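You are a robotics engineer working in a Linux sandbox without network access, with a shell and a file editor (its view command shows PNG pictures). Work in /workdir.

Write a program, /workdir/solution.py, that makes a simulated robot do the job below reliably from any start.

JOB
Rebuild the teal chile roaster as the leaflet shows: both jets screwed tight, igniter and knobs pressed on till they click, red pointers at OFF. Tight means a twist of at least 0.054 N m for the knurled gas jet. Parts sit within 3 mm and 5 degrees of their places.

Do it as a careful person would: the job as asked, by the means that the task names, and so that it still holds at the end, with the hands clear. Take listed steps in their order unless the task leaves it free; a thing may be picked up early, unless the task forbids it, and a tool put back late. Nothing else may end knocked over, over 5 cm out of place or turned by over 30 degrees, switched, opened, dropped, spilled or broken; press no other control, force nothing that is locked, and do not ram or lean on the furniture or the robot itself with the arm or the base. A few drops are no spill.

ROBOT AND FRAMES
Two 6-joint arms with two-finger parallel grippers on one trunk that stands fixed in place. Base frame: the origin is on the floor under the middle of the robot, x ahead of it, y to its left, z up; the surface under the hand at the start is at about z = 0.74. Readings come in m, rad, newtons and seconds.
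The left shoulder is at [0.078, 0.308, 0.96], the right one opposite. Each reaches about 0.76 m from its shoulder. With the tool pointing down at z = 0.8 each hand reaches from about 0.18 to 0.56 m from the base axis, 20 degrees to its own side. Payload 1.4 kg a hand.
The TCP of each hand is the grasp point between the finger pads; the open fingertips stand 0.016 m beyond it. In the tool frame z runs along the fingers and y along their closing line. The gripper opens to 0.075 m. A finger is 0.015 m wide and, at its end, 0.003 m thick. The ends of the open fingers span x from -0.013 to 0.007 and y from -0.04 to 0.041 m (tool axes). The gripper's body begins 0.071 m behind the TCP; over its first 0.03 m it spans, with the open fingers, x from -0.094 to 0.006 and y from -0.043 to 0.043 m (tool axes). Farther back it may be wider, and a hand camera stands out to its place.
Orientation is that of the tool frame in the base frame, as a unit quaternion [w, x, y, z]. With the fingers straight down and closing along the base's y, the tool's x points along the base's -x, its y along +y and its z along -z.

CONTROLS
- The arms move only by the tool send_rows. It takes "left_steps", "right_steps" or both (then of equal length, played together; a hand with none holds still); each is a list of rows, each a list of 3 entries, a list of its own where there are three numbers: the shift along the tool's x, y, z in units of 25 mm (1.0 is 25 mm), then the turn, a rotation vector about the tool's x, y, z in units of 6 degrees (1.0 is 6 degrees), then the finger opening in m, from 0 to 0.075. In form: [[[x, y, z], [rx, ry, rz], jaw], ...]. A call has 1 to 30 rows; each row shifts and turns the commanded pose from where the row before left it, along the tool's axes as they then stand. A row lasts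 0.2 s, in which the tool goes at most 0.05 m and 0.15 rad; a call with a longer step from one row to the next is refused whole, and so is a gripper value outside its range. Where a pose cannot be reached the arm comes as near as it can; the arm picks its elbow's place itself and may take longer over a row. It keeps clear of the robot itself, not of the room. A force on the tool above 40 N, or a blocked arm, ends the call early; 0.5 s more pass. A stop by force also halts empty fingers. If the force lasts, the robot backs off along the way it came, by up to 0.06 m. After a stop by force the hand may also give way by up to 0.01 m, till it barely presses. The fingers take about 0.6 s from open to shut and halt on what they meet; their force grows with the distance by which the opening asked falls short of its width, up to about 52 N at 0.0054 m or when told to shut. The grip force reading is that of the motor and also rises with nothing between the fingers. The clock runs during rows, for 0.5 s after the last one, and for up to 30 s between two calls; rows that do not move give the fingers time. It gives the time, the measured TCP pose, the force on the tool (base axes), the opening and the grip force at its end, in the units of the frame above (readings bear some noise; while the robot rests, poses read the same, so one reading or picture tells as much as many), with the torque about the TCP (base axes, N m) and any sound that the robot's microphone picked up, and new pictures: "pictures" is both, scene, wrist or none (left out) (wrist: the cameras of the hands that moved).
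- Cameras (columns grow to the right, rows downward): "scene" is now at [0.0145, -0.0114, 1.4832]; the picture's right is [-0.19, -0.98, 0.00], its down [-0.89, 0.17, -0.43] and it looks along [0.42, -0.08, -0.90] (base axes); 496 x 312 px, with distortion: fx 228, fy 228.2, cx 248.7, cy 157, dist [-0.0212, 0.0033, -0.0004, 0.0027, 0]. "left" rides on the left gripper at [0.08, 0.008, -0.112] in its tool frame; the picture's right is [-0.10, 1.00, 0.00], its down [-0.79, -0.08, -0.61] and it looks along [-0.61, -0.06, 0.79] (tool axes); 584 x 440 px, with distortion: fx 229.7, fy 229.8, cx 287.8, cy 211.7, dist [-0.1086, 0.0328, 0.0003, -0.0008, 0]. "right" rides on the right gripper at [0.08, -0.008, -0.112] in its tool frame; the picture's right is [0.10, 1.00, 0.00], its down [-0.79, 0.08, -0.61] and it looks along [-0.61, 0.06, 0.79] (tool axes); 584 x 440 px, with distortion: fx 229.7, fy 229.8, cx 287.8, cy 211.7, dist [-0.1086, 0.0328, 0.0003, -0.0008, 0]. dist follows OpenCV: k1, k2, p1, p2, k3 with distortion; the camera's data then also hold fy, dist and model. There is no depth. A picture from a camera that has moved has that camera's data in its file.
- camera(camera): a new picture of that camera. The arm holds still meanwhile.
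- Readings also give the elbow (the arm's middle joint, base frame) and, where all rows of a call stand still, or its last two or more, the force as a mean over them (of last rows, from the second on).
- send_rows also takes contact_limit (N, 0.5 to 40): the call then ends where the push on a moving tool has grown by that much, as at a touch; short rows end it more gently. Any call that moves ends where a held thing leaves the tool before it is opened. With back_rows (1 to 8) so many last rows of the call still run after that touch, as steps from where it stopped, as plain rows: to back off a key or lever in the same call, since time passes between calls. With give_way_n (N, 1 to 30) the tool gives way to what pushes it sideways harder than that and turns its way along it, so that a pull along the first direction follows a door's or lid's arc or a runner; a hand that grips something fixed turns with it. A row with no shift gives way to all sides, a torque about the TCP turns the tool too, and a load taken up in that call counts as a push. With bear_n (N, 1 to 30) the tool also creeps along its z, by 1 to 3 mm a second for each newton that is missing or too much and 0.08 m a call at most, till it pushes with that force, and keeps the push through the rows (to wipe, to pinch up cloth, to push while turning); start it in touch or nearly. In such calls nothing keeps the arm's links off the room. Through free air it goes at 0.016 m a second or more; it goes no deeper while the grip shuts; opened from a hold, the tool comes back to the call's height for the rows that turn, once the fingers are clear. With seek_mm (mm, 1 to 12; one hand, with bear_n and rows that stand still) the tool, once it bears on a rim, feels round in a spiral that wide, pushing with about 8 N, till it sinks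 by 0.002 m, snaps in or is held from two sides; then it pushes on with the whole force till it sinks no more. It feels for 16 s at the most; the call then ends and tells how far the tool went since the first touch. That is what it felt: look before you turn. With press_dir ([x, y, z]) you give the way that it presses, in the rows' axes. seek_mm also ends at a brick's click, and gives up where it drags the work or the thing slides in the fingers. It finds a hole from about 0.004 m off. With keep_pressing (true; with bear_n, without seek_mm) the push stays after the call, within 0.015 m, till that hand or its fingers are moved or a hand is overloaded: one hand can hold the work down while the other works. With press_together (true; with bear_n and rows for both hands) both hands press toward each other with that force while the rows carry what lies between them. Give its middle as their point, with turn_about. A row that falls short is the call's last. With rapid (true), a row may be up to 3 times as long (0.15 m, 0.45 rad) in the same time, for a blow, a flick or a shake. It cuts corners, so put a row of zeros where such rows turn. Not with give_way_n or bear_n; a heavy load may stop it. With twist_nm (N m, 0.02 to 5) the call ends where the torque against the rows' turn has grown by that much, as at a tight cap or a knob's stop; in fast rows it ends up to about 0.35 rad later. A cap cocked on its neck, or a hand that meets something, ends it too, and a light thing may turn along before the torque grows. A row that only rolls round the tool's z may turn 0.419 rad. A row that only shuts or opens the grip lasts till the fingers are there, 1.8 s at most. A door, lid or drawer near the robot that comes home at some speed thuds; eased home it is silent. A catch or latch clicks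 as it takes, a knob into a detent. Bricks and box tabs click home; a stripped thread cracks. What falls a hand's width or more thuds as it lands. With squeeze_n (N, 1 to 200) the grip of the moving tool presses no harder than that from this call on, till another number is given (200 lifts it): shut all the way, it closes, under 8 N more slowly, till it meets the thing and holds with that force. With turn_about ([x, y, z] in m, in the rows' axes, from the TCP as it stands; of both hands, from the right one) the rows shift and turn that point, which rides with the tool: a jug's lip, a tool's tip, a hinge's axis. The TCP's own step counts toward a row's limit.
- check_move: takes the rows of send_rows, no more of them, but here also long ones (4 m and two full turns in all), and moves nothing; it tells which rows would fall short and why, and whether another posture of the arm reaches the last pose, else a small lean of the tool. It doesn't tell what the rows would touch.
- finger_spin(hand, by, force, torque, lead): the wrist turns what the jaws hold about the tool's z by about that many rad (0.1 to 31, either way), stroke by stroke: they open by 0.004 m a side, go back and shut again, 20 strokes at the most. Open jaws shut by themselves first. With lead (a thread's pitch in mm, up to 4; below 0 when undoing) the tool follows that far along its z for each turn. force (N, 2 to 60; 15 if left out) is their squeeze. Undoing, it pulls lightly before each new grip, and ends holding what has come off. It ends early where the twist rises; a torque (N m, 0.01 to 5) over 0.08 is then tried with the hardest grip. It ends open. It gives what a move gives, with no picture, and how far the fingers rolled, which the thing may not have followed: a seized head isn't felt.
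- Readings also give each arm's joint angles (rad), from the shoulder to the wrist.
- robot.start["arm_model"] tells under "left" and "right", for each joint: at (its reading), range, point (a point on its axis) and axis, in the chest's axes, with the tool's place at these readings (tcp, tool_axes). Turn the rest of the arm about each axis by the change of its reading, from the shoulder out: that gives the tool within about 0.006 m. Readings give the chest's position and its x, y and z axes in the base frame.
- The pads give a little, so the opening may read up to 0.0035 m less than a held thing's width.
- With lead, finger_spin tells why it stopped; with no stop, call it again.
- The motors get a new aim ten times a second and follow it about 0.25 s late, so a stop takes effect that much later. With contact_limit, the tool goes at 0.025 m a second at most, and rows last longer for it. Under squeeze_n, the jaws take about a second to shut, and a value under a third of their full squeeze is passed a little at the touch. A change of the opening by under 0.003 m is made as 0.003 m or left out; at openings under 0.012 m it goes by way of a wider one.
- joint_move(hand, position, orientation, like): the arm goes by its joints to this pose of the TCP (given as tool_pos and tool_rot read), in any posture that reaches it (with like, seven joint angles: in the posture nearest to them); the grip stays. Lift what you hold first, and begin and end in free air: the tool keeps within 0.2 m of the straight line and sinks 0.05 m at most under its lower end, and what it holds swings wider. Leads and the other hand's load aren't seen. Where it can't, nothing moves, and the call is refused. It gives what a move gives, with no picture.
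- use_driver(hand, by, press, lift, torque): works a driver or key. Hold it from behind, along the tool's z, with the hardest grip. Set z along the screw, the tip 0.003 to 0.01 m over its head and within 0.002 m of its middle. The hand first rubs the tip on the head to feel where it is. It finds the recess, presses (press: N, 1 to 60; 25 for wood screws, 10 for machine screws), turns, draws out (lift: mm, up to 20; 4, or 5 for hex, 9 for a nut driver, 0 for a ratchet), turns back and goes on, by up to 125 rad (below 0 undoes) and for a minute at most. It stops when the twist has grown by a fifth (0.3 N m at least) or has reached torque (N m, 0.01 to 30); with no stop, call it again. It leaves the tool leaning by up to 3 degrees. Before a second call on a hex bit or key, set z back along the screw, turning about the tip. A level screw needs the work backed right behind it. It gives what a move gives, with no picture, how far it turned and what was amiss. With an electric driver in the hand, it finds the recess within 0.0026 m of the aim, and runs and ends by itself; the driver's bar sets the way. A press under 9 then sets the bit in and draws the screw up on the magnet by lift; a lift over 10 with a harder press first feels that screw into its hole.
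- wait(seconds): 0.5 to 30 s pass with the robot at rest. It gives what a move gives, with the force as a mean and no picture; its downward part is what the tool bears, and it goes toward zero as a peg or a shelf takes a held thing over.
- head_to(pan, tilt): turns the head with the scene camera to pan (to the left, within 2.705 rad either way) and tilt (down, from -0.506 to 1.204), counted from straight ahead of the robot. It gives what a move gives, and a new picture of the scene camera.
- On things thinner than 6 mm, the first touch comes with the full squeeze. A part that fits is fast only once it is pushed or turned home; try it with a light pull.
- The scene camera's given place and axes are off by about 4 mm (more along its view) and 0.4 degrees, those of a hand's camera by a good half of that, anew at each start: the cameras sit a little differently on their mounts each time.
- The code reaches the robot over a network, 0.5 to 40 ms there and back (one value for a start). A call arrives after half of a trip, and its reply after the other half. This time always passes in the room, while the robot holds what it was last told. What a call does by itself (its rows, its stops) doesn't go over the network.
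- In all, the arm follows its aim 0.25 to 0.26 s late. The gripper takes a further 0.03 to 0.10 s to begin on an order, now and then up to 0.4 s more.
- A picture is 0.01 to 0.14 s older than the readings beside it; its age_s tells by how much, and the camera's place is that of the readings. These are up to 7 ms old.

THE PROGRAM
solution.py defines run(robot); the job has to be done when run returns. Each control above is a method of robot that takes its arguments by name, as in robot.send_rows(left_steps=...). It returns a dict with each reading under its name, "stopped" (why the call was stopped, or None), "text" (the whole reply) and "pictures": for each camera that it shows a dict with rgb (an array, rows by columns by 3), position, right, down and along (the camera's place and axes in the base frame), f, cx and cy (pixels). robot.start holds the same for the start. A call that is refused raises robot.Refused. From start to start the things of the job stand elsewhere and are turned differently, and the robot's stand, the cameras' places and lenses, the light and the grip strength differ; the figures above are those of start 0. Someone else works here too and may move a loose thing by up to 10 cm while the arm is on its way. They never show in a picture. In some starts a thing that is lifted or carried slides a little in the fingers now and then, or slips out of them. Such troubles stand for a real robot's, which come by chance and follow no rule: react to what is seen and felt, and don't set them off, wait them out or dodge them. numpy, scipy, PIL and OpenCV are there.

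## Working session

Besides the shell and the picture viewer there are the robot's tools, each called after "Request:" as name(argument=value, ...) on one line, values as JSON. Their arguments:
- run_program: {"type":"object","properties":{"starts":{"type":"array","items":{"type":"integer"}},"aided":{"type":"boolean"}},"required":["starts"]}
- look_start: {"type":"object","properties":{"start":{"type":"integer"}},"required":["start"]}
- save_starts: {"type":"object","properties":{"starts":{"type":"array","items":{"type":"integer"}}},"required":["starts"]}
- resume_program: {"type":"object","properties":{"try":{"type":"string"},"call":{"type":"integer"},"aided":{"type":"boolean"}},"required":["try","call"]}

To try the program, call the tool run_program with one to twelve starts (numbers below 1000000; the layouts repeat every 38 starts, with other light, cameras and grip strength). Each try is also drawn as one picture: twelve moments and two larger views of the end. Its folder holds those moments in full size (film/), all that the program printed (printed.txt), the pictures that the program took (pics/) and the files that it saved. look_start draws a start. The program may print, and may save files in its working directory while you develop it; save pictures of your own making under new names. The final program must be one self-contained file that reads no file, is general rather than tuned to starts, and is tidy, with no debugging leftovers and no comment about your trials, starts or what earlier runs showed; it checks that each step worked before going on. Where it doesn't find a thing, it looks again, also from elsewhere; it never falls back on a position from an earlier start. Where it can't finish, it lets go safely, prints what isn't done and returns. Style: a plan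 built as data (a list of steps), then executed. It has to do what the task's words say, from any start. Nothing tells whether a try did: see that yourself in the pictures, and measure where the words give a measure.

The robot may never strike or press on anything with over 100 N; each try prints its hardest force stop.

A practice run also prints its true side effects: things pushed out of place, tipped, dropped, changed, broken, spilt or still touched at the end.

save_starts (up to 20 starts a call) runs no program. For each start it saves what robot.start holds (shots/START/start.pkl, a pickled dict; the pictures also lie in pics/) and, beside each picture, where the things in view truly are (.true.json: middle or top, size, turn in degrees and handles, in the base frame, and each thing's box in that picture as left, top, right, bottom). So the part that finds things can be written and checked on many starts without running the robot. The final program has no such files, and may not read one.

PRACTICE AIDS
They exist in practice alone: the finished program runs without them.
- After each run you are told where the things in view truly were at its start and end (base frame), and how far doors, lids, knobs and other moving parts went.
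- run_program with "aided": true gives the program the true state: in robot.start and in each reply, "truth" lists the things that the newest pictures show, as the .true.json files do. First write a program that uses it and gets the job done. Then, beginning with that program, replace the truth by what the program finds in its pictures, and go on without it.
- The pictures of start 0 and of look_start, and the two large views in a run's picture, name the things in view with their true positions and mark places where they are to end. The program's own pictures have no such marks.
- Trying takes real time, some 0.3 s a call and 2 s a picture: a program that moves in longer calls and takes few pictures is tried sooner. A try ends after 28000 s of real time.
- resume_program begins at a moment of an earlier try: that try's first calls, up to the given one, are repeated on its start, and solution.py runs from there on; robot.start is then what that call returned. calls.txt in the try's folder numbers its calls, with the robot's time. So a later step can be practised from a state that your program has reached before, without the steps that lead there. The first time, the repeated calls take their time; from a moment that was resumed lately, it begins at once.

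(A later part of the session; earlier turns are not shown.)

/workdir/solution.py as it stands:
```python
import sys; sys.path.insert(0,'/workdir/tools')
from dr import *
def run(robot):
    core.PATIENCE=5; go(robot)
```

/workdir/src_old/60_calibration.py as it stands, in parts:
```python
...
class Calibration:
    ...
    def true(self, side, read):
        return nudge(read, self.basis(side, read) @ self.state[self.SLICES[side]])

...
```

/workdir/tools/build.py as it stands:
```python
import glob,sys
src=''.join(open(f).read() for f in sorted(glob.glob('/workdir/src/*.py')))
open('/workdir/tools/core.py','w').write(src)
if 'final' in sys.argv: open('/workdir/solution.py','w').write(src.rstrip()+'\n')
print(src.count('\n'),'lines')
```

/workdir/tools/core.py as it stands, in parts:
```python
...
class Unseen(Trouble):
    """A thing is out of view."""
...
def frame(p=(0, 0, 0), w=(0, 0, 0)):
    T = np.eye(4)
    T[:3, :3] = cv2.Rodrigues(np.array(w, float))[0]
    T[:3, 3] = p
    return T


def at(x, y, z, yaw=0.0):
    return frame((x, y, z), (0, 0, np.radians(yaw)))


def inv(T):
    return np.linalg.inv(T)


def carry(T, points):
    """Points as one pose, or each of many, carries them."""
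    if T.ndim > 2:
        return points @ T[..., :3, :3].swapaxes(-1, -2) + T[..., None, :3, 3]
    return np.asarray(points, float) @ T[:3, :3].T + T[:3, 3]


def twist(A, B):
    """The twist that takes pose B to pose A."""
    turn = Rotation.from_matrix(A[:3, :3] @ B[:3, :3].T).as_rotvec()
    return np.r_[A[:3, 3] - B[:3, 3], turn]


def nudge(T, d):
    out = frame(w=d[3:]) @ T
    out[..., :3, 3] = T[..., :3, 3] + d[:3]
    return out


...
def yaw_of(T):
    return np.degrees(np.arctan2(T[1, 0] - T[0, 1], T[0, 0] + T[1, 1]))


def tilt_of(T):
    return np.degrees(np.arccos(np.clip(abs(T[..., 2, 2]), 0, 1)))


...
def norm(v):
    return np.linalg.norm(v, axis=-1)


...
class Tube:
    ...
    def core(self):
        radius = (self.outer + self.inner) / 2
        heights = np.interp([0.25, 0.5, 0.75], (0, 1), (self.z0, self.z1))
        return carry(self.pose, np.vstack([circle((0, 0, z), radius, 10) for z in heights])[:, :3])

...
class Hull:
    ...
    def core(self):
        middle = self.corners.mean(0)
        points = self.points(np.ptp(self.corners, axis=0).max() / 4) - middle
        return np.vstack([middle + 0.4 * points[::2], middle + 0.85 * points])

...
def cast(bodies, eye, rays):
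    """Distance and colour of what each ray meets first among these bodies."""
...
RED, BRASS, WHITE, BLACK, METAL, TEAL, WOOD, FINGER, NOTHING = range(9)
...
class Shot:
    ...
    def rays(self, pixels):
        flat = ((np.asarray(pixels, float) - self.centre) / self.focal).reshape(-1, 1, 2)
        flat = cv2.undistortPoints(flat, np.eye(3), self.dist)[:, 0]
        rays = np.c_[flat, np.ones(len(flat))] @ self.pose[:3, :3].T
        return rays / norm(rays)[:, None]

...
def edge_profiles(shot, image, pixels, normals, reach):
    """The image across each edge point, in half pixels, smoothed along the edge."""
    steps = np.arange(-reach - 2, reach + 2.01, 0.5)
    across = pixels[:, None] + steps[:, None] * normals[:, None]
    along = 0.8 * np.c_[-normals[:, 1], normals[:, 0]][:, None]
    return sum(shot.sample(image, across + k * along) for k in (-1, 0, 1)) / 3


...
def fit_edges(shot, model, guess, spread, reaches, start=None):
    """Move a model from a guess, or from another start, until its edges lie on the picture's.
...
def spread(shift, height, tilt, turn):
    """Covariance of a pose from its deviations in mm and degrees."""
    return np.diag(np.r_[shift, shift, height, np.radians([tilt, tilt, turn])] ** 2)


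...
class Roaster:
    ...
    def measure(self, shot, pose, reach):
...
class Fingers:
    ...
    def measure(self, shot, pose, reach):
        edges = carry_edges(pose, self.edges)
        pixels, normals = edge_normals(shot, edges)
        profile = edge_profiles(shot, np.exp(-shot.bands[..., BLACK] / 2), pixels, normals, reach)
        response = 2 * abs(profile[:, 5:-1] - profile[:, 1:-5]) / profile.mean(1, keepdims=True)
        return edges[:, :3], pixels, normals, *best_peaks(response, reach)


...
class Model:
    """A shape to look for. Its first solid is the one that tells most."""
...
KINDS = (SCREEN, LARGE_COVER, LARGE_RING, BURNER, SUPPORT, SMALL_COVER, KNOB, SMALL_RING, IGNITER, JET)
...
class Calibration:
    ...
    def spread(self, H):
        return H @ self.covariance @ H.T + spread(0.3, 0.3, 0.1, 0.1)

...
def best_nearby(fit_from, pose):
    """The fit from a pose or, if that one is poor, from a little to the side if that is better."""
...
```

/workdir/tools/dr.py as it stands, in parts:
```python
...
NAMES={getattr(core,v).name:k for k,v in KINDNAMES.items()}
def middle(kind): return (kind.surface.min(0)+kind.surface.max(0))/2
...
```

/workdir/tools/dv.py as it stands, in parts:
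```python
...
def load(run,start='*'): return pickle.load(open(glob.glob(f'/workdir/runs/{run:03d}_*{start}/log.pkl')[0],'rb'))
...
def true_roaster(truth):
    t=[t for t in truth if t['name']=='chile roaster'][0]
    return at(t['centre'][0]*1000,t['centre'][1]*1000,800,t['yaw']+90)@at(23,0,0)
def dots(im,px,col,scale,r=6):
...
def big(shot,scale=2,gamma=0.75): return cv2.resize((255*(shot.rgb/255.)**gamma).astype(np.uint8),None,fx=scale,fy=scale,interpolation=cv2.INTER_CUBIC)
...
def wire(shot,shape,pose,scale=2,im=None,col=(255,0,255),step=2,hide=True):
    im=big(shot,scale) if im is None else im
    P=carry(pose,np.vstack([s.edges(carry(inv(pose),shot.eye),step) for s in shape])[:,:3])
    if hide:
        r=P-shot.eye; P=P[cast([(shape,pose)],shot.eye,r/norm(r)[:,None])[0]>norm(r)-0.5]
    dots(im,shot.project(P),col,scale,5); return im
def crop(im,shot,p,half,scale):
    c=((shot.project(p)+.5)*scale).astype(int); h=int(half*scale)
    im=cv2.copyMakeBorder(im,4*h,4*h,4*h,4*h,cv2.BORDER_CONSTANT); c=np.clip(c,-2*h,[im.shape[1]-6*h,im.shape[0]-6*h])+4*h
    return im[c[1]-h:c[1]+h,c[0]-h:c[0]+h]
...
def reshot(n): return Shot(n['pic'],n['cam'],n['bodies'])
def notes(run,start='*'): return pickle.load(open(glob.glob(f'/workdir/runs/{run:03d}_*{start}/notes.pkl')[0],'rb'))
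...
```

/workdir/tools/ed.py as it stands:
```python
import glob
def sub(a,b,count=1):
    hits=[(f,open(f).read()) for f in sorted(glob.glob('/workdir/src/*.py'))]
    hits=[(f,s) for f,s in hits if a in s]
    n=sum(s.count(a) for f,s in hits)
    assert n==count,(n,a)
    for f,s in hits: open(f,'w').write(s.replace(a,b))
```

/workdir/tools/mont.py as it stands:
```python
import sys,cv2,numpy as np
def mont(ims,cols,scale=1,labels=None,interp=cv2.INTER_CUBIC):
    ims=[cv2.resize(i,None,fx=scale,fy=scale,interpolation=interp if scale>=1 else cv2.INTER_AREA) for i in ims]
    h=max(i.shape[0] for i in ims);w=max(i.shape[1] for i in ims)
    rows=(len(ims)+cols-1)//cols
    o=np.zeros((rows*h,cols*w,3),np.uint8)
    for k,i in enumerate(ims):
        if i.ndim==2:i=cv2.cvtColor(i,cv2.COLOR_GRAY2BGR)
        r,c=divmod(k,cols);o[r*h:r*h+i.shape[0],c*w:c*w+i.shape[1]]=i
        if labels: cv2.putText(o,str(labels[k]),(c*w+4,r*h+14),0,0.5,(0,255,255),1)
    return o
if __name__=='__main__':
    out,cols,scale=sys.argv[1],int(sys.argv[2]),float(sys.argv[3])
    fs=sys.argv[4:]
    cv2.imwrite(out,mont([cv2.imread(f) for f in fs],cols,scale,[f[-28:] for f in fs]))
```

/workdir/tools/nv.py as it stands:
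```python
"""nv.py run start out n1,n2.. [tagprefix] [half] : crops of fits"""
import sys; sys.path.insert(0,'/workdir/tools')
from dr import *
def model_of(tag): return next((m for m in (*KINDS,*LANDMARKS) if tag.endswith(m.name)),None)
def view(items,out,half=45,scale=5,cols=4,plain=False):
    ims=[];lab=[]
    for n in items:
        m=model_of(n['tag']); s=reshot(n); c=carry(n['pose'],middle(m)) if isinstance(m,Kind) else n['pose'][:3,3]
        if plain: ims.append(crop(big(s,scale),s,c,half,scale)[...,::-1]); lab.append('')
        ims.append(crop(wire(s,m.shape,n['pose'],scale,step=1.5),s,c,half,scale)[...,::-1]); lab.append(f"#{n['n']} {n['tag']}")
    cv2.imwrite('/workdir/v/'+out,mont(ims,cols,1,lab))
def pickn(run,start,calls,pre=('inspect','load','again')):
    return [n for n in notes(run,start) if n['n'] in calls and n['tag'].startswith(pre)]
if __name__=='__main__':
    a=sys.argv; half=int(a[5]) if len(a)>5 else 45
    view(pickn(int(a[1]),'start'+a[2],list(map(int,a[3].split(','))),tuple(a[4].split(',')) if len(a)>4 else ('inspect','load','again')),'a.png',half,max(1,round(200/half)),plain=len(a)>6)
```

```bash
cd /workdir; python tools/lg.py 37 0 1 724 830 | cut -c1-200; python tools/lg.py 37 9 1 515 600 | cut -c1-200
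```

```text
##### 037_start0
#724 inspect large flame cover s0.89 n297 | err [ 1.8 4.1 -1.8] rel [ 2.3 0.1 -1.8] true [-3.7 -2. 32. ] tilt 0
#724 confirm [-1.4 -2. -1.8] 0.63 -0.08
#724 ===== seat_part set on the small flame ring real 1619 cpu 61
#724 route 10.19 left (574.2 154.1 746.0 | yaw -0.1 tilt 0.0) (570.4 155.1 767.2 | yaw -15.1 tilt 25.0)
#727 again small flame ring s0.86 n107 | err [-0.2 5.3 0. ] tilt 0
#733 gripped 35.50 35.80 (-0.3 0.4 2.7 | -0.0 -0.1 -0.0)
#737 load small flame ring s0.76 n85 (0.8 -0.1 0.1 | -0.4 -1.0 0.3) | err [1.6 5.7 1.1] rel [2. 1.6 1.1] true [-0.7 -1.7 54.2] tilt 1
#741 poised (-1.0 -0.3 12.1 | -0.1 -0.3 0.4) [0. 0.] w35.5 bend 1.19
#743 lowered (-0.8 0.5 0.6 | -0.1 0.1 -0.1) 0.59 w35.5 bend 1.21
#749 inspect small flame ring s0.90 n94 | err [0.4 7.4 3.6] rel [0.8 3.2 3.6] true [-1.7 -1.8 36.2] tilt 0
#752 inspect small flame ring s0.79 n91 | err [0.8 5.5 1.4] rel [1.3 1.3 1.4] true [-1.7 -1.8 36.2] tilt 0
#752 confirm [-0. -0.9 1.7] 3.90 0.06
#752 ===== seat_part set on the small flame cover real 1671 cpu 62
#752 route 4.64 left (402.5 235.8 740.0 | yaw 0.1 tilt 0.0) (405.1 235.8 759.2 | yaw 0.1 tilt 5.0)
#755 again small flame cover s0.85 n92 | err [-1.3 6.6 -1.2] tilt 0
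#761 gripped 42.90 42.60 (1.2 -0.2 0.1 | 0.0 -0.3 0.2)
#765 load small flame cover s0.70 n90 (0.5 -0.5 0.1 | 0.5 0.5 0.1) | err [1.7 5. 0.1] rel [2.3 0.7 0.1] true [-1.7 -1.8 63.2] tilt 0
#769 poised (-0.9 -0.4 10.9 | 0.0 0.2 -0.1) [0. 0.] w42.9 bend 0.96
#771 lowered (0.4 0.3 0.7 | -0.1 -0.3 -0.1) 0.70 w42.9 bend 0.99
#777 inspect small flame cover s0.44 n83 | err [ 2.7 -1.2 -0.6] rel [ 3.9 -5.3 -0.6] true [-1.8 -0.8 45.2] tilt 0
#780 inspect small flame cover s0.37 n83 | err [0.8 1.9 2.5] rel [ 1.7 -2.5 2.5] true [-1.8 -0.8 45.2] tilt 0
#780 confirm [ 1.8 -6. 1.1] 2.91 -0.11
#780 TROUBLE the small flame cover does not sit right
#782 route 0.44 right (362.4 -61.0 844.6 | yaw -156.3 tilt 2.9) (363.7 -62.9 863.5 | yaw -12.2 tilt 2.9)
#786 again small flame cover s0.61 n90 | err [ 1.7 0.2 -1.7] rel [ 2.9 -3.9 -1.7] true [-1.8 -0.8 45.2] tilt 0
#792 gripped 42.50 42.60 (-0.2 -0.5 0.5 | -0.2 -0.0 0.1)
#796 load small flame cover s0.75 n79 (1.3 0.1 1.2 | 0.3 7.8 -0.1) | err [ 2.1 7.1 -2.1] rel [ 2.7 3.3 -2.1] true [-3.6 -3. 63.2] tilt 0
#800 poised (-0.9 -0.3 11.2 | -0.1 -0.1 0.1) [0. 0.] w42.5 bend 1.37
#802 lowered (0.1 -0.6 6.0 | 0.1 -0.2 -0.1) 6.04 w42.5 bend 1.38
#804 load small flame cover s0.61 n88 (2.8 0.0 -0.4 | 0.1 -5.0 -0.0) | err [ 2. 4.5 -1.4] rel [ 2.9 0.7 -1.4] true [-2.4 -4.9 65.2] tilt 8
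#808 poised (0.4 2.8 11.5 | 0.0 0.1 0.2) [0.1 2. ] w42.5 bend 1.24
#810 lowered (1.1 3.0 5.2 | 0.6 -0.4 -0.0) 5.18 w42.5 bend 1.28
#812 load small flame cover s0.67 n92 (0.2 -0.0 -0.5 | -0.0 -1.4 -0.0) | err [ 2.1 3.8 -0.9] rel [ 3. 0.1 -0.9] true [-1.8 -0.8 62.2] tilt 3
#816 poised (0.3 -2.0 10.9 | -0.0 0.4 -0.0) [-0.1 -2. ] w42.5 bend 1.23
#818 lowered (-0.4 -1.7 -0.1 | 0.0 0.2 -0.0) -0.11 w42.5 bend 1.27
#824 inspect small flame cover s0.61 n83 | err [ 3.6 -0.4 -1.2] rel [ 4.8 -3.7 -1.2] true [-2.6 -2.9 45.2] tilt 0
#827 inspect small flame cover s0.40 n86 | err [ 1.6 -2.9 4.4] rel [ 3. -6.1 4.4] true [-2.6 -2.9 45.2] tilt 0
#827 confirm [ 0.2 -8.9 6.1] 3.50 0.04
#827 TROUBLE the small flame cover does not sit right
#829 route 0.52 right (360.4 -64.7 849.6 | yaw -6.2 tilt 3.5) (362.8 -65.5 868.5 | yaw -55.2 tilt 3.5)
##### 037_start9
#515 inspect large flame cover s0.88 n281 | err [-0.5 -0.4 -2. ] rel [ 1.3 0.1 -2. ] true [-1. 0.2 32. ] tilt 0
#515 confirm [ 0.3 0.4 -2. ] 0.48 -0.13
#515 ===== seat_part set on the small flame ring real 1218 cpu 54
#515 route 4.12 left (529.1 186.6 746.0 | yaw 0.0 tilt 0.0) (529.1 188.1 766.0 | yaw 0.0 tilt 0.0)
#518 again small flame ring s0.83 n123 | err [-1.8 0.8 0.7] tilt 0
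#523 gripped 35.60 35.80 (0.1 -0.3 0.3 | -0.2 -0.0 -0.0)
#527 load small flame ring s0.95 n104 (0.5 0.2 -0.1 | -0.7 -3.2 -0.1) | err [-2.8 1. 4.6] rel [ 3.6 -1.1 4.6] true [-4.8 4.4 57.2] tilt 4
#531 poised (-0.3 0.0 13.1 | 0.1 -0.0 -0.1) [0. 0.] w35.3 bend 1.11
#533 lowered (1.0 0.1 3.9 | 0.2 0.1 0.1) 3.95 w35.3 bend 1.15
#535 load small flame ring s0.90 n106 (-0.1 0.1 -0.2 | 0.6 -1.3 0.1) | err [-3.9 1.6 4.9] rel [ 4.4 -1.7 4.9] true [-5. 0.4 50.2] tilt 1
#536 poised (-1.6 0.4 12.7 | 0.1 0.0 -0.0) [ 2. -0.2] w35.3 bend 1.07
#538 lowered (-2.6 1.7 9.9 | 0.8 0.4 0.1) 9.95 w35.3 bend 1.08
#540 load small flame ring s0.89 n107 (-0.0 -0.0 -0.0 | 0.6 -0.2 0.1) | err [-2.3 1.4 4.6] rel [ 2.8 -1.5 4.6] true [-3.9 1.3 51.2] tilt 1
#541 poised (2.3 -0.2 11.5 | -0.1 0.0 -0.1) [-2. 0.2] w35.3 bend 1.07
#543 lowered (1.0 0.6 3.7 | 0.2 0.2 -0.1) 3.69 w35.3 bend 1.09
#549 inspect small flame ring s0.95 n96 | err [-2.1 4.4 4.5] rel [ 2.4 -4.5 4.5] true [-2.9 2.3 36.2] tilt 0
#552 inspect small flame ring s0.74 n100 | err [-2.3 -0.5 4.4] rel [2.9 0.4 4.4] true [-2.9 2.3 36.2] tilt 0
#552 confirm [-0. 3. 4.7] 1.78 -0.08
#552 TROUBLE the small flame ring does not sit right
#554 route 3.27 left (321.8 -5.8 840.7 | yaw -87.5 tilt 1.8) (321.7 -6.7 860.7 | yaw -67.5 tilt 1.8)
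#557 again small flame ring s0.85 n117 | err [-0.8 4.1 6.9] rel [ 1.3 -4. 6.9] true [-2.9 2.3 36.2] tilt 0
#561 gripped 36.70 35.80 (-0.7 0.1 0.2 | 0.2 -0.0 -0.0)
#565 load small flame ring s0.89 n119 (0.7 0.1 0.9 | -0.0 1.5 -0.0) | err [3.2 2.6 7. ] rel [-2.7 -2.3 7. ] true [ 1.1 1.2 48.2] tilt 1
#569 poised (-1.2 -0.2 11.8 | 0.0 0.3 0.0) [0. 0.] w36.7 bend 1.37
#571 lowered (-1.5 0.6 5.3 | 0.2 0.6 0.0) 5.31 w36.7 bend 1.39
#573 load small flame ring s0.88 n120 (-0.3 0.0 0.4 | 0.0 0.6 -0.0) | err [2.2 1.6 6. ] rel [-1.6 -1.4 6. ] true [ 3.1 2.1 48.2] tilt 2
#577 poised (0.9 0.7 13.0 | -0.1 0.2 0.0) [-1.8 -0.9] w36.7 bend 1.36
#579 lowered (0.4 1.0 11.5 | 0.4 0.8 0.3) 11.46 w36.7 bend 1.38
#581 load small flame ring s0.79 n111 (-0.1 0.2 0.2 | -0.0 1.0 0.0) | err [2.5 1.6 6.4] rel [-1.9 -1.3 6.4] true [ 2.1 1.1 47.2] tilt 2
#582 poised (-1.7 -0.8 12.6 | 0.0 -0.1 -0.1) [1.8 0.9] w36.7 bend 1.36
#584 lowered (-3.3 0.2 5.0 | 0.3 0.6 0.3) 5.03 w36.7 bend 1.38
#590 inspect small flame ring s0.94 n99 | err [-2.1 3.6 5.1] rel [ 2.5 -3.5 5.1] true [-2.9 1.3 36.2] tilt 0
#593 inspect small flame ring s0.78 n94 | err [-1.2 0.5 1.1] rel [ 1.8 -0.3 1.1] true [-2.9 1.3 36.2] tilt 0
#593 confirm [-1.4 1.5 1.4] 5.08 0.87
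#593 TROUBLE the small flame ring does not sit right
#595 route 3.95 left (323.1 -4.1 837.4 | yaw -146.7 tilt 5.1) (320.5 -3.2 857.3 | yaw 68.3 tilt 5.1)
#599 again small flame ring s0.81 n118 | err [1.8 1.8 6.8] rel [-1.2 -1.6 6.8] true [-2.9 1.3 36.2] tilt 0
```

```bash
cd /workdir; cat > tools/tv.py <<'E'
"""tv.py run start calls tags half : crops with fit (magenta) and true pose (cyan), relative to the roaster"""
import sys; sys.path.insert(0,'/workdir/tools')
from nv import *
def true_pose(n,m,rel=True):
    c=carry(n['pose'],middle(m)); ts=[t for t in n['truth'] if t['name']==NAMES[m.name]]
    t=min(ts,key=lambda t:norm(1000*np.array(t['centre'])-c)); p=1000*np.array(t['centre'])
    T=at(*p,yaw_of(n['pose']))@frame(-middle(m))
    R=[x for x in n['truth'] if x['name']=='chile roaster']
    return n['roaster']@inv(true_roaster(R))@T if R and rel else T
if __name__=='__main__':
    a=sys.argv; half=int(a[5]); scale=max(1,round(180/half)); ims=[];lab=[]
    for n in pickn(int(a[1]),'start'+a[2],list(map(int,a[3].split(','))),tuple(a[4].split(','))):
        m=model_of(n['tag']); s=reshot(n); c=carry(n['pose'],middle(m))
        ims.append(crop(big(s,scale),s,c,half,scale)[...,::-1]); lab.append('')
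        im=wire(s,m.shape,n['pose'],scale,step=1.5); im=wire(s,m.shape,true_pose(n,m),scale,im,(0,255,255),1.5)
        ims.append(crop(im,s,c,half,scale)[...,::-1]); lab.append(f"#{n['n']} {n['tag']}")
    cv2.imwrite('/workdir/v/a.png',mont(ims,4,1,lab))
E
sed -i 's/@at(23,0,0)/@at(21.7,0,0)/' tools/dv.py; python tools/tv.py 37 9 527,549,552,557,590,593 inspect,load,again 45
```

```text
(no output)
```

View /workdir/v/a.png

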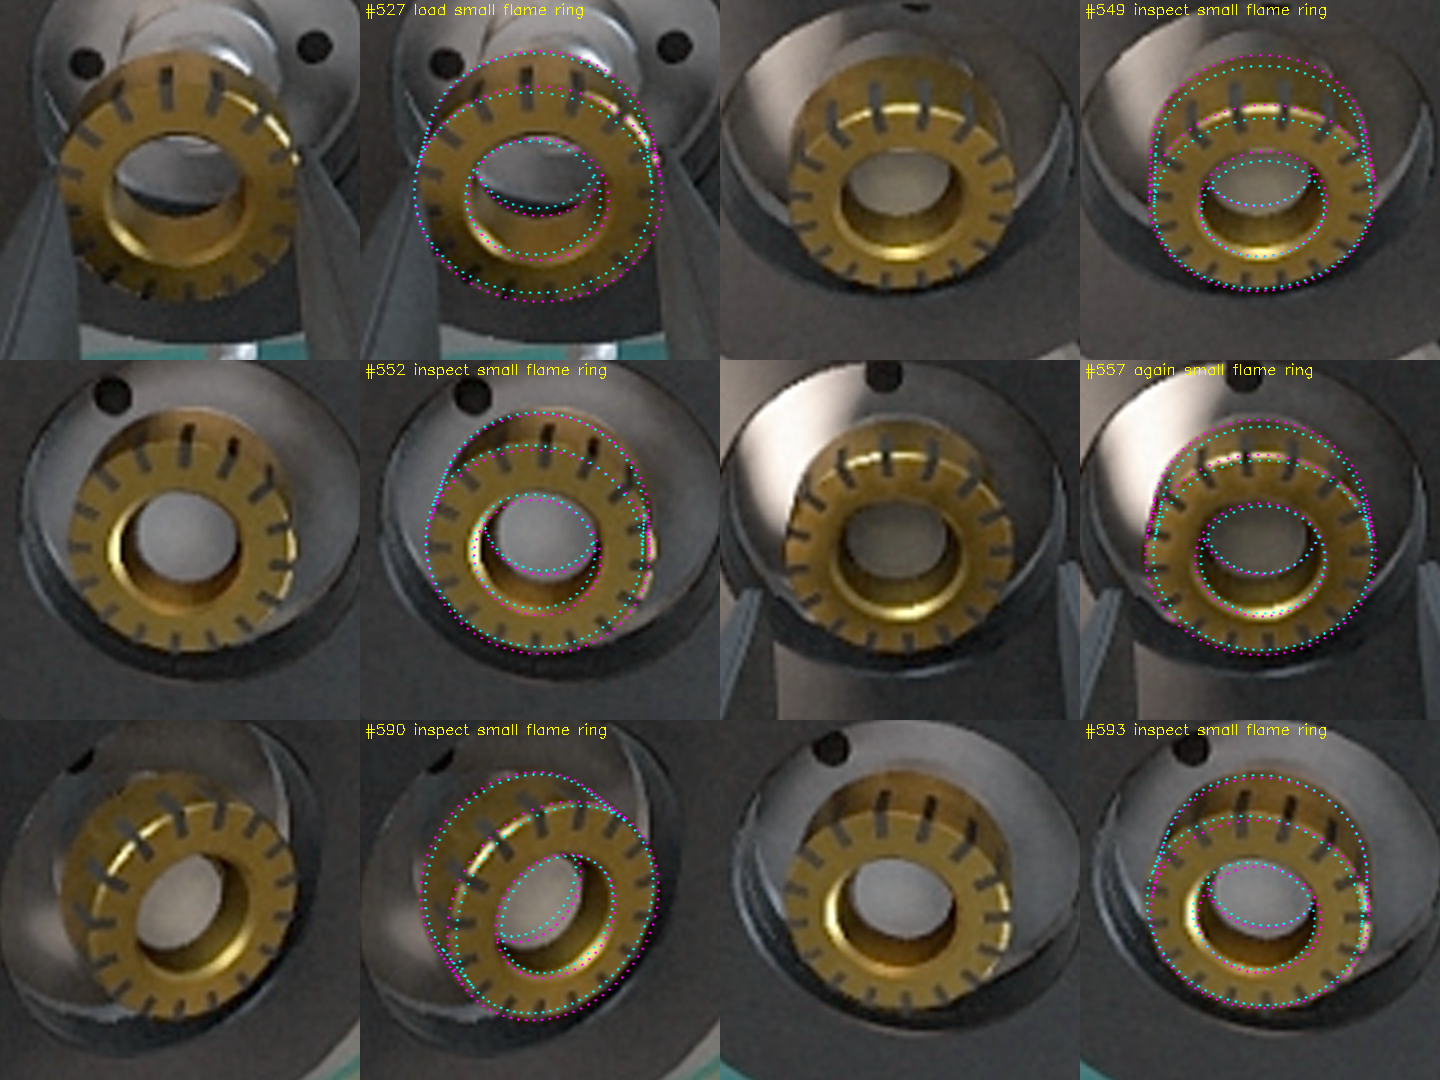

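```bash
cd /workdir; python - <<'E'
import json,glob
for s in (0,9):
    f=glob.glob(f'shots/{s}/pics/*scene.true.json')[0]
    d=json.load(open(f)); d=d if isinstance(d,list) else d.get('things',d)
    for t in d: print(s,t['name'],t.get('size'),t.get('tilt'))
E
cat > tools/dims.py <<'E'
"""dims.py kind : calibrate a shape against the true poses of parts on the roaster"""
import sys; sys.path.insert(0,'/workdir/tools')
from tv import *
core.note=lambda *a:None
def gather(name,runs,pre=('inspect',),tilt=0.6):
    out=[]
    for r in runs:
        for f in glob.glob(f'/workdir/runs/{r:03d}_start*/notes.pkl'):
            for n in pickle.load(open(f,'rb')):
                if n['tag'].startswith(pre) and n['tag'].endswith(name):
                    m=model_of(n['tag']); c=carry(n['pose'],middle(m)); ts=[t for t in n['truth'] if t['name']==NAMES[m.name]]
                    R=[x for x in n['truth'] if x['name']=='chile roaster']
                    if not ts or not R: continue
                    t=min(ts,key=lambda t:norm(1000*np.array(t['centre'])-c)); p=carry(n['roaster']@inv(true_roaster(R)),1000*np.array(t['centre']))
                    if t['tilt']<tilt and norm(p-c)<12: out.append((reshot(n),p,yaw_of(n['pose']),f.split('/')[-2]+'#%d'%n['n'],m))
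    return out
def evaluate(shape,mid,data,free=False,verbose=False):
    m=Model('x',shape); m.swell=0.5 if free else 0.001; sc=[]; errs=[]
    for s,p,yaw,tag,k in data:
        T=at(*p,yaw)@frame(-np.array(mid)); ray=(p-s.eye)/norm(p-s.eye); P=spread(2,2,0.01,0.01 if k.symmetry==ROUND else 3)
        if free: P=spread(3,3,4,5)
        else: P[:3,:3]-=3.99*np.outer(ray,ray)
        b=s.bodies; s.bodies=[x for x in b if x[0] is not k.shape]
        f=fit_edges(s,m,T,P,(4,3,2,2))
        try:
            _,_,_,off,w=m.measure(s,f.pose,2); sc.append((w*np.exp(-off**2/0.5)).sum()/len(w))
        except Unseen: sc.append(0)
        s.bodies=b; d=carry(f.pose,mid)-p; errs.append([d@ray,tilt_of(f.pose),f.score])
    errs=np.array(errs)
    return (np.mean(sc),errs) if verbose else np.mean(sc)
def search(make,x0,mid,data,steps=(0.6,0.3,0.15)):
    x=np.array(x0,float); best=evaluate(make(*x),mid,data)
    def rep(tag):
        s,e=evaluate(make(*x),mid,data,True,True); print(tag,x.round(2).tolist(),'%.3f'%best,'depth %.1f+-%.1f tilt %.1f max %.1f score %.2f min %.2f'%(e[:,0].mean(),e[:,0].std(),e[:,1].mean(),e[:,1].max(),e[:,2].mean(),e[:,2].min()),flush=True)
    rep('from')
    for st in steps:
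        for it in range(3):
            moved=False
            for i in range(len(x)):
                for sg in (1,-1):
                    y=x.copy(); y[i]+=sg*st; v=evaluate(make(*y),mid,data)
                    if v>best+1e-3: x,best,moved=y,v,True; break
            if not moved: break
    rep('to  '); return x
E
cat > /tmp/d1.py <<'E'
import sys; sys.path.insert(0,'/workdir/tools')
from dims import *
d=gather('small flame ring',[37]); print(len(d))
search(lambda a,b,c,e:[Tube(BRASS,a,b,c,e)],[18.5,0,13.5,10.5],(0,0,7),d[::2])
d=gather('small flame cover',[37]); print(len(d))
search(lambda a,b,c,e:[Tube(BLACK,a,b,c),Tube(BLACK,e,0,b)],[22,7.7,12.6,9.5],(0,0,7),d)
E
time python /tmp/d1.py; python tools/tv.py 37 0 765,777,780,786,824,827 inspect,load,again 45
```

```text
0 chile roaster [0.25, 0.296, 0.077] 0
0 burner body [0.112, 0.112, 0.043] 0
0 large flame ring [0.112, 0.112, 0.014] 0
0 large flame cover [0.12, 0.12, 0.012] 0
0 small flame ring [0.038, 0.036, 0.014] 0
0 small flame cover [0.044, 0.044, 0.014] 0
0 pan support [0.062, 0.008, 0.077] 0
0 pan support [0.062, 0.008, 0.077] 0
0 pan support [0.062, 0.008, 0.077] 0
0 pan support [0.062, 0.008, 0.077] 0
0 roasting screen [0.272, 0.2, 0.036] 0
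0 knurled gas jet [0.015, 0.015, 0.016] 0
0 knurled gas jet [0.015, 0.015, 0.016] 0
0 spark igniter [0.012, 0.012, 0.032] 0
0 gas knob [0.04, 0.038, 0.028] 14
0 gas knob [0.04, 0.038, 0.028] 0
9 chile roaster [0.25, 0.296, 0.077] 0
9 burner body [0.112, 0.112, 0.043] 0
9 large flame ring [0.112, 0.112, 0.014] 0
9 large flame cover [0.12, 0.12, 0.012] 0
9 small flame ring [0.038, 0.036, 0.014] 0
9 small flame cover [0.044, 0.044, 0.014] 0
9 pan support [0.062, 0.008, 0.077] 0
9 pan support [0.062, 0.008, 0.077] 0
9 pan support [0.062, 0.008, 0.077] 0
9 pan support [0.062, 0.008, 0.077] 0
9 roasting screen [0.272, 0.2, 0.036] 0
9 knurled gas jet [0.015, 0.015, 0.016] 0
9 knurled gas jet [0.015, 0.015, 0.016] 0
9 spark igniter [0.012, 0.012, 0.032] 90
9 gas knob [0.04, 0.038, 0.028] 0
9 gas knob [0.04, 0.038, 0.028] 0
22
from [18.5, 0.0, 13.5, 10.5] 0.417 depth -3.7+-0.5 tilt 4.7 max 5.8 score 0.84 min 0.72
to   [19.1, -1.2, 14.1, 12.6] 0.640 depth -0.1+-0.2 tilt 1.0 max 1.8 score 0.84 min 0.75
4
from [22.0, 7.7, 12.6, 9.5] 0.507 depth -0.1+-0.4 tilt 0.8 max 1.4 score 0.61 min 0.47
to   [22.0, 8.0, 12.6, 9.5] 0.510 depth -0.1+-0.5 tilt 0.9 max 1.4 score 0.60 min 0.43
real	0m19.175s
user	0m19.026s
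sys	0m0.275s
```

View /workdir/v/a.png

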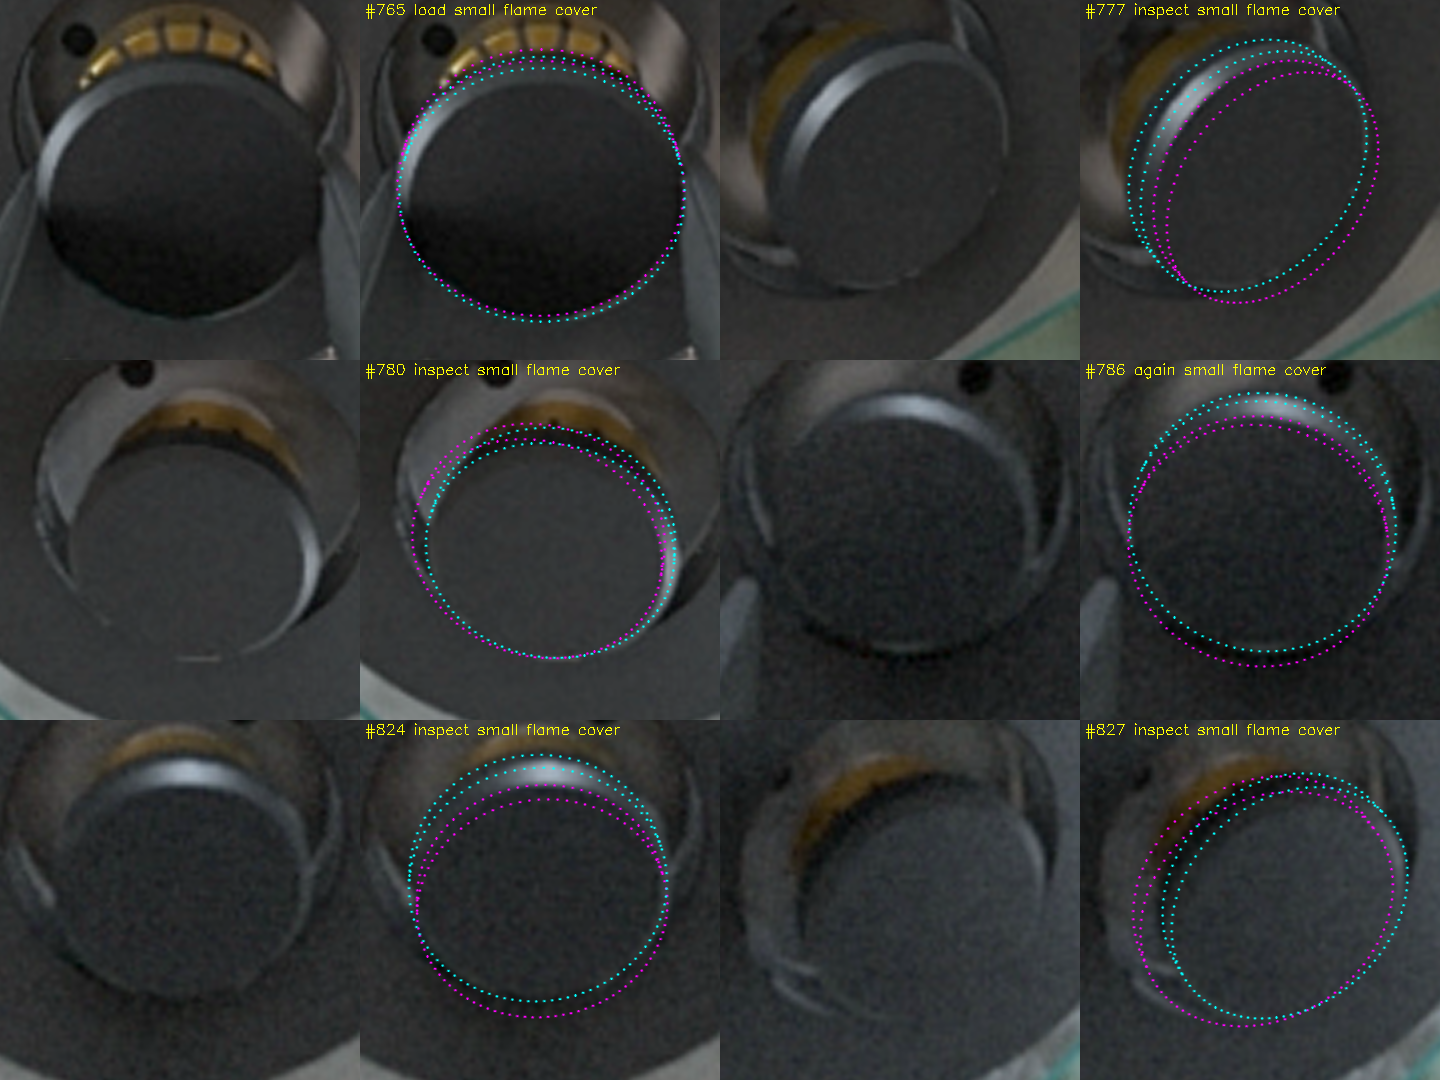

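```bash
cd /workdir/tools; python - <<'E'
from ed import sub
sub('''        left, right = (cast(own, shot.eye, shot.rays(pixels + k * normals))[1] for k in (1, -1))
        profile = edge_profiles(shot, shot.bands, pixels, normals, reach)
        rise = profile[:, 5:-1] - profile[:, 1:-5]
        band = np.minimum(left, right) % FINGER
        response = np.sign(right - left)[:, None] * rise[np.arange(len(edges)), :, band]
        response += 0.3 * abs(rise[..., BLACK])
        outward = np.sign(left - right)
        behind = cast(others, shot.eye, shot.rays(pixels + 2 * normals * outward[:, None]))[1]
        keep = (left != right) & ~((band == BLACK) & np.isin(behind, (BLACK, FINGER)))
        if keep.sum() < 6:
            raise Unseen(f"the {self.name} is hidden")
        outward, (offset, weight) = outward[keep], best_peaks(response[keep], reach)
        return edges[keep, :3], pixels[keep], normals[keep] * outward[:, None], offset * outward, weight
''','''        left, right = (cast(own, shot.eye, shot.rays(pixels + k * normals))[1] for k in (1, -1))
        outward, inside = normals * np.where(left < right, -1, 1)[:, None], np.minimum(left, right)
        behind = cast(own + others, shot.eye, shot.rays(pixels + 2 * outward))[1]
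        keep = (left != right) & ~((inside == BLACK) & np.isin(behind, (BLACK, FINGER)))
        if keep.sum() < 6:
            raise Unseen(f"the {self.name} is hidden")
        edges, pixels, outward, inside, behind = (a[keep] for a in (edges, pixels, outward, inside, behind))
        profile = edge_profiles(shot, shot.bands, pixels, outward, reach)
        rise = profile[:, 5:-1] - profile[:, 1:-5]
        response = np.where(behind < inside, 1, -1)[:, None] * rise[np.arange(len(edges)), :,
                                                                     np.minimum(inside, behind)]
        return edges[:, :3], pixels, outward, *best_peaks(response + 0.3 * abs(rise[..., BLACK]), reach)
''')
sub('''    merit = np.where(peaks, middle * np.exp(''','''    merit = np.where(peaks, np.tanh(middle / SAT) * np.exp(''')
sub('''def best_peaks(''','''SAT = 100


def best_peaks(''')
sub("[Tube(BRASS, 18.5, 0, 13.5, 10.5)]","[Tube(BRASS, 19.1, 0, 14.1, 12.3)]")
sub("[Tube(BLACK, 22, 6.7, 11.6), Tube(BLACK, 9.5, 0, 6.7)]","[Tube(BLACK, 22, 8, 12.6), Tube(BLACK, 9.5, 0, 8)]")
sub("SMALL_COVER, at(0, 0, 43.5)","SMALL_COVER, at(0, 0, 44)")
E
python build.py; cat > t_insp.py <<'E'
import sys; sys.path.insert(0,'/workdir/tools')
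from dims import *
HEIGHT={'gas jet':16,'igniter':32,'burner body':43,'large flame ring':14,'large flame cover':12,'small flame ring':14,'small flame cover':14,'pan support':77,'gas knob':28,'roasting screen':36}
def mid(k): m=middle(k).copy(); m[2]=HEIGHT[k.name]/2; return m
def pairs(name,runs):
    d=gather(name,runs); out=[]
    for a,b in zip(d,d[1:]):
        if a[3].split('#')[0]==b[3].split('#')[0] and 0<int(b[3].split('#')[1])-int(a[3].split('#')[1])<=4: out.append((a,b))
    return out
def trial(pair,rng,reaches,size=1.0):
    k=pair[0][4]; off=np.r_[rng.normal(0,1.2,2),rng.normal(0,1.5),np.radians(rng.normal(0,2,2)),0]*size; doubt=spread(3,3,4,5); sc=[]
    for s,p,yaw,tag,_ in pair:
        T=at(*p,yaw)@frame(-mid(k)); guess=nudge(T,off)
        fit=best_nearby(lambda start: fit_edges(s,k,guess,doubt,reaches,start),guess); sc.append(fit.score)
        if fit.score>0.4: off=twist(fit.pose,T); doubt=inv(inv(doubt)+fit.information/4)+spread(0.4,0.4,0.4,0.4)
    return [norm(off[:2]),off[2],np.degrees(norm(off[3:5])),min(sc)]
if __name__=='__main__':
  for k in KINDS:
    P=pairs(k.name,eval(sys.argv[1]))[:8]
    if not P: continue
    for sat,reaches in eval(sys.argv[2]):
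        core.SAT=sat; rng=np.random.default_rng(0); E=np.array([trial(p,rng,reaches) for p in P for _ in range(max(2,12//len(P)))])
        print('%-18s'%k.name,len(P),sat,reaches,'lat %.1f/%.1f z %.1f+-%.1f/%.1f tilt %.1f/%.1f score %.2f/%.2f'%(E[:,0].mean(),E[:,0].max(),E[:,1].mean(),E[:,1].std(),abs(E[:,1]).max(),E[:,2].mean(),E[:,2].max(),E[:,3].mean(),E[:,3].min()),flush=True)
E
time python t_insp.py [37] "[(100,(8,5,3,2,2)),(0.25,(8,5,3,2,2)),(0.25,(5,3,2,2))]"
```

```text
1963 lines
large flame cover  3 100 (8, 5, 3, 2, 2) lat 0.6/1.0 z -1.7+-0.1/1.9 tilt 0.5/0.6 score 0.77/0.73
large flame cover  3 0.25 (8, 5, 3, 2, 2) lat 0.6/1.0 z -1.7+-0.1/1.9 tilt 0.5/0.6 score 0.78/0.73
large flame cover  3 0.25 (5, 3, 2, 2) lat 0.6/1.0 z -1.7+-0.1/1.9 tilt 0.5/0.6 score 0.77/0.70
large flame ring   3 100 (8, 5, 3, 2, 2) lat 0.9/1.7 z 0.1+-0.4/0.7 tilt 0.7/1.3 score 0.75/0.66
large flame ring   3 0.25 (8, 5, 3, 2, 2) lat 0.9/1.6 z 0.1+-0.4/0.7 tilt 0.7/1.3 score 0.76/0.66
large flame ring   3 0.25 (5, 3, 2, 2) lat 0.9/1.6 z 0.1+-0.4/0.7 tilt 0.7/1.4 score 0.76/0.66
burner body        3 100 (8, 5, 3, 2, 2) lat 0.6/0.8 z -0.9+-0.2/1.2 tilt 0.2/0.3 score 0.75/0.69
burner body        3 0.25 (8, 5, 3, 2, 2) lat 0.6/0.8 z -0.9+-0.2/1.2 tilt 0.2/0.3 score 0.75/0.69
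burner body        3 0.25 (5, 3, 2, 2) lat 0.6/0.8 z -0.9+-0.2/1.2 tilt 0.2/0.3 score 0.75/0.69
small flame cover  2 100 (8, 5, 3, 2, 2) lat 1.3/1.8 z -1.1+-1.3/3.0 tilt 3.3/7.3 score 0.61/0.52
small flame cover  2 0.25 (8, 5, 3, 2, 2) lat 1.3/1.9 z -1.1+-1.3/3.0 tilt 3.3/7.3 score 0.62/0.53
small flame cover  2 0.25 (5, 3, 2, 2) lat 1.3/1.9 z -1.1+-1.2/2.8 tilt 3.2/6.7 score 0.62/0.55
small flame ring   8 100 (8, 5, 3, 2, 2) lat 0.9/1.2 z 1.1+-0.3/1.4 tilt 1.1/2.2 score 0.80/0.71
small flame ring   8 0.25 (8, 5, 3, 2, 2) lat 0.9/1.2 z 1.1+-0.3/1.4 tilt 1.2/2.1 score 0.80/0.72
small flame ring   8 0.25 (5, 3, 2, 2) lat 0.9/1.3 z 1.1+-0.4/1.6 tilt 1.6/5.5 score 0.78/0.66
igniter            5 100 (8, 5, 3, 2, 2) lat 0.6/0.9 z -0.7+-0.3/1.1 tilt 1.1/3.1 score 0.64/0.42
igniter            5 0.25 (8, 5, 3, 2, 2) lat 1.0/4.0 z -0.7+-0.3/1.1 tilt 1.2/3.1 score 0.61/0.24
igniter            5 0.25 (5, 3, 2, 2) lat 0.6/0.7 z -0.7+-0.3/1.1 tilt 1.2/3.1 score 0.64/0.42
gas jet            8 100 (8, 5, 3, 2, 2) lat 0.6/1.0 z 0.7+-0.4/1.4 tilt 2.3/4.1 score 0.67/0.46
gas jet            8 0.25 (8, 5, 3, 2, 2) lat 0.6/1.0 z 0.7+-0.4/1.4 tilt 2.2/4.0 score 0.68/0.48
gas jet            8 0.25 (5, 3, 2, 2) lat 0.6/1.0 z 0.7+-0.5/1.4 tilt 2.4/4.1 score 0.69/0.52
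real	0m36.120s
user	0m35.650s
sys	0m0.624s
```

```bash
cd /workdir/tools; python - <<'E'
from ed import sub
sub('''np.tanh(middle / SAT) * np.exp(''','''middle * np.exp(''')
sub('''SAT = 100


''','')
E
python build.py; cat > /tmp/d1.py <<'E'
import sys; sys.path.insert(0,'/workdir/tools')
from dims import *
R=[37,36,35]
def G(name,n=10):
    d=gather(name,R); print(name,len(d)); return d[::max(1,len(d)//n)|1][:n+4]
search(lambda a,b,c,e:[Tube(BRASS,a,b,c,e)],[19.1,0,14.1,12.3],(0,0,7),G('small flame ring'))
search(lambda a,b,c,e:[Tube(BLACK,a,b,c,e),Tube(BLACK,35,0,b,32)],[60,7.5,10.5,30],(0,0,6),G('large flame cover'))
search(lambda a,b,c,e:[Tube(BRASS,a,b,c,e)],[56,0,13.3,37.2],(0,0,7),G('large flame ring'))
search(lambda a,b,c,e,f:[Tube(BRASS,a,b,c),Tube(BRASS,e,c,f)],[7.3,0,10,2.5,15],(0,0,8),G('gas jet'))
search(lambda a,b,c,e,f:[Tube(WHITE,a,b,c),Tube(WHITE,e,c,f),Tube(BRASS,2.7,0,b)],[6,9,29.8,3.5,32],(0,0,16),G('igniter'))
E
time python /tmp/d1.py
```

```text
1960 lines
small flame ring 22
from [19.1, 0.0, 14.1, 12.3] 0.626 depth -0.7+-0.2 tilt 0.7 max 1.0 score 0.84 min 0.74
to   [19.1, 0.0, 14.7, 12.3] 0.681 depth 0.0+-0.2 tilt 0.9 max 1.3 score 0.85 min 0.73
large flame cover 6
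from [60.0, 7.5, 10.5, 30.0] 0.563 depth 1.0+-0.6 tilt 0.6 max 0.8 score 0.77 min 0.68
to   [60.0, 9.6, 11.7, 30.0] 0.642 depth 0.5+-0.7 tilt 0.5 max 0.7 score 0.86 min 0.81
large flame ring 6
from [56.0, 0.0, 13.3, 37.2] 0.519 depth -1.0+-1.0 tilt 0.9 max 2.5 score 0.83 min 0.74
to   [56.6, -1.2, 12.85, 37.2] 0.694 depth 0.3+-0.7 tilt 0.8 max 1.9 score 0.86 min 0.68
gas jet 52
from [7.3, 0.0, 10.0, 2.5, 15.0] 0.493 depth -0.7+-0.5 tilt 1.3 max 3.0 score 0.77 min 0.57
to   [7.6, -1.35, 11.05, 3.1, 15.3] 0.606 depth 0.1+-0.3 tilt 2.0 max 3.6 score 0.87 min 0.71
igniter 10
from [6.0, 9.0, 29.8, 3.5, 32.0] 0.550 depth -0.6+-0.3 tilt 1.5 max 2.6 score 0.78 min 0.42
to   [6.3, 10.8, 29.8, 2.9, 32.0] 0.666 depth -0.1+-0.2 tilt 0.7 max 1.0 score 0.78 min 0.47
real	1m10.329s
user	1m9.836s
sys	0m0.632s
```

```bash
cd /workdir/tools; python - <<'E'
from ed import sub
sub("[Tube(BRASS, 19.1, 0, 14.1, 12.3)]","[Tube(BRASS, 19.1, 0, 14.7, 12.3)]")
sub("Tube(BLACK, 60, 8.5, 12, 30), Tube(BLACK, 35, 0, 8.5, 32)","Tube(BLACK, 60, 8, 10.2, 30), Tube(BLACK, 35, 0, 8, 32)")
sub("Tube(BRASS, 56, 0, 13.3, 37.2)","Tube(BRASS, 56.6, 0, 14, 37.2)")
sub("Tube(BRASS, 7.3, 0, 10), Tube(BRASS, 2.5, 10, 15)","Tube(BRASS, 7.6, 0, 12.3), Tube(BRASS, 3.1, 12.3, 16.3)")
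sub("Tube(WHITE, 6, 9, 29.8), Tube(WHITE, 3.5, 29.8, 32), Tube(BRASS, 2.7, 0, 9)","Tube(WHITE, 6.3, 10, 29), Tube(WHITE, 2.9, 29, 31.5), Tube(BRASS, 2.7, 0, 10)")
E
python build.py; time python t_insp.py [37] "[(100,(8,5,3,2,2))]"
```

```text
1960 lines
large flame cover  3 100 (8, 5, 3, 2, 2) lat 0.5/1.0 z -0.6+-0.1/0.8 tilt 0.6/0.7 score 0.78/0.71
large flame ring   3 100 (8, 5, 3, 2, 2) lat 0.6/1.0 z -0.6+-0.4/1.1 tilt 0.6/0.9 score 0.81/0.75
burner body        3 100 (8, 5, 3, 2, 2) lat 0.6/0.8 z -0.9+-0.2/1.2 tilt 0.2/0.3 score 0.75/0.69
small flame cover  2 100 (8, 5, 3, 2, 2) lat 1.3/1.8 z -1.1+-1.2/2.8 tilt 3.2/6.7 score 0.62/0.53
small flame ring   8 100 (8, 5, 3, 2, 2) lat 0.9/1.2 z 0.7+-0.3/1.1 tilt 1.2/2.9 score 0.80/0.68
igniter            5 100 (8, 5, 3, 2, 2) lat 0.7/1.1 z -0.4+-0.4/0.8 tilt 0.8/1.8 score 0.67/0.44
gas jet            8 100 (8, 5, 3, 2, 2) lat 0.7/1.8 z -0.4+-2.5/9.1 tilt 3.1/5.2 score 0.74/0.47
real	0m11.761s
user	0m11.391s
sys	0m0.520s
```

```bash
cd /workdir/tools; cat > /tmp/d2.py <<'E'
import sys; sys.path.insert(0,'/workdir/tools')
from t_insp import *
P=pairs('gas jet',[37]); print(len(P))
for dims in ([7.3,0,10,2.5,15],[7.6,0,12.3,3.1,16.3],[7.6,-1.3,11,3.1,15.3],[7.5,0,11,2.8,15.5],[7.6,-0.5,11.5,3.1,15.8]):
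    a,b,c,e,f=dims; JET.shape[:]=[Tube(BRASS,a,b,c),Tube(BRASS,e,c,f)]
    rng=np.random.default_rng(0); E=np.array([trial(p,rng,(8,5,3,2,2)) for p in P for _ in range(2)])
    print(dims,'lat %.1f/%.1f z %.1f+-%.1f/%.1f tilt %.1f/%.1f score %.2f/%.2f'%(E[:,0].mean(),E[:,0].max(),np.median(E[:,1]),E[:,1].std(),abs(E[:,1]).max(),E[:,2].mean(),E[:,2].max(),E[:,3].mean(),E[:,3].min()),[P[i//2][0][3] for i in np.where(abs(E[:,1])>2)[0]],flush=True)
ims=[]
for p in P[:12:2]:
    for s,c,yaw,tag,k in p:
        T=at(*c)@frame(-mid(k)); ims+=[crop(big(s,8),s,c,18,8)[...,::-1],crop(wire(s,k.shape,T,8,step=1),s,c,18,8)[...,::-1]]
cv2.imwrite('/workdir/v/a.png',mont(ims[:16],4,1,['']*16))
E
python /tmp/d2.py
```

```text
18
[7.3, 0, 10, 2.5, 15] lat 0.7/1.3 z 0.7+-0.4/1.4 tilt 2.5/4.4 score 0.70/0.46 []
[7.6, 0, 12.3, 3.1, 16.3] lat 0.8/1.8 z -1.0+-1.7/9.1 tilt 3.1/6.0 score 0.78/0.47 ['037_start0#257']
[7.6, -1.3, 11, 3.1, 15.3] lat 0.7/1.7 z 0.3+-0.3/1.1 tilt 2.9/5.8 score 0.78/0.60 []
[7.5, 0, 11, 2.8, 15.5] lat 0.7/1.6 z -0.1+-1.6/9.8 tilt 2.9/5.5 score 0.77/0.44 ['037_start0#257']
[7.6, -0.5, 11.5, 3.1, 15.8] lat 0.7/1.7 z -0.3+-0.4/0.9 tilt 2.9/5.9 score 0.79/0.55 []
```

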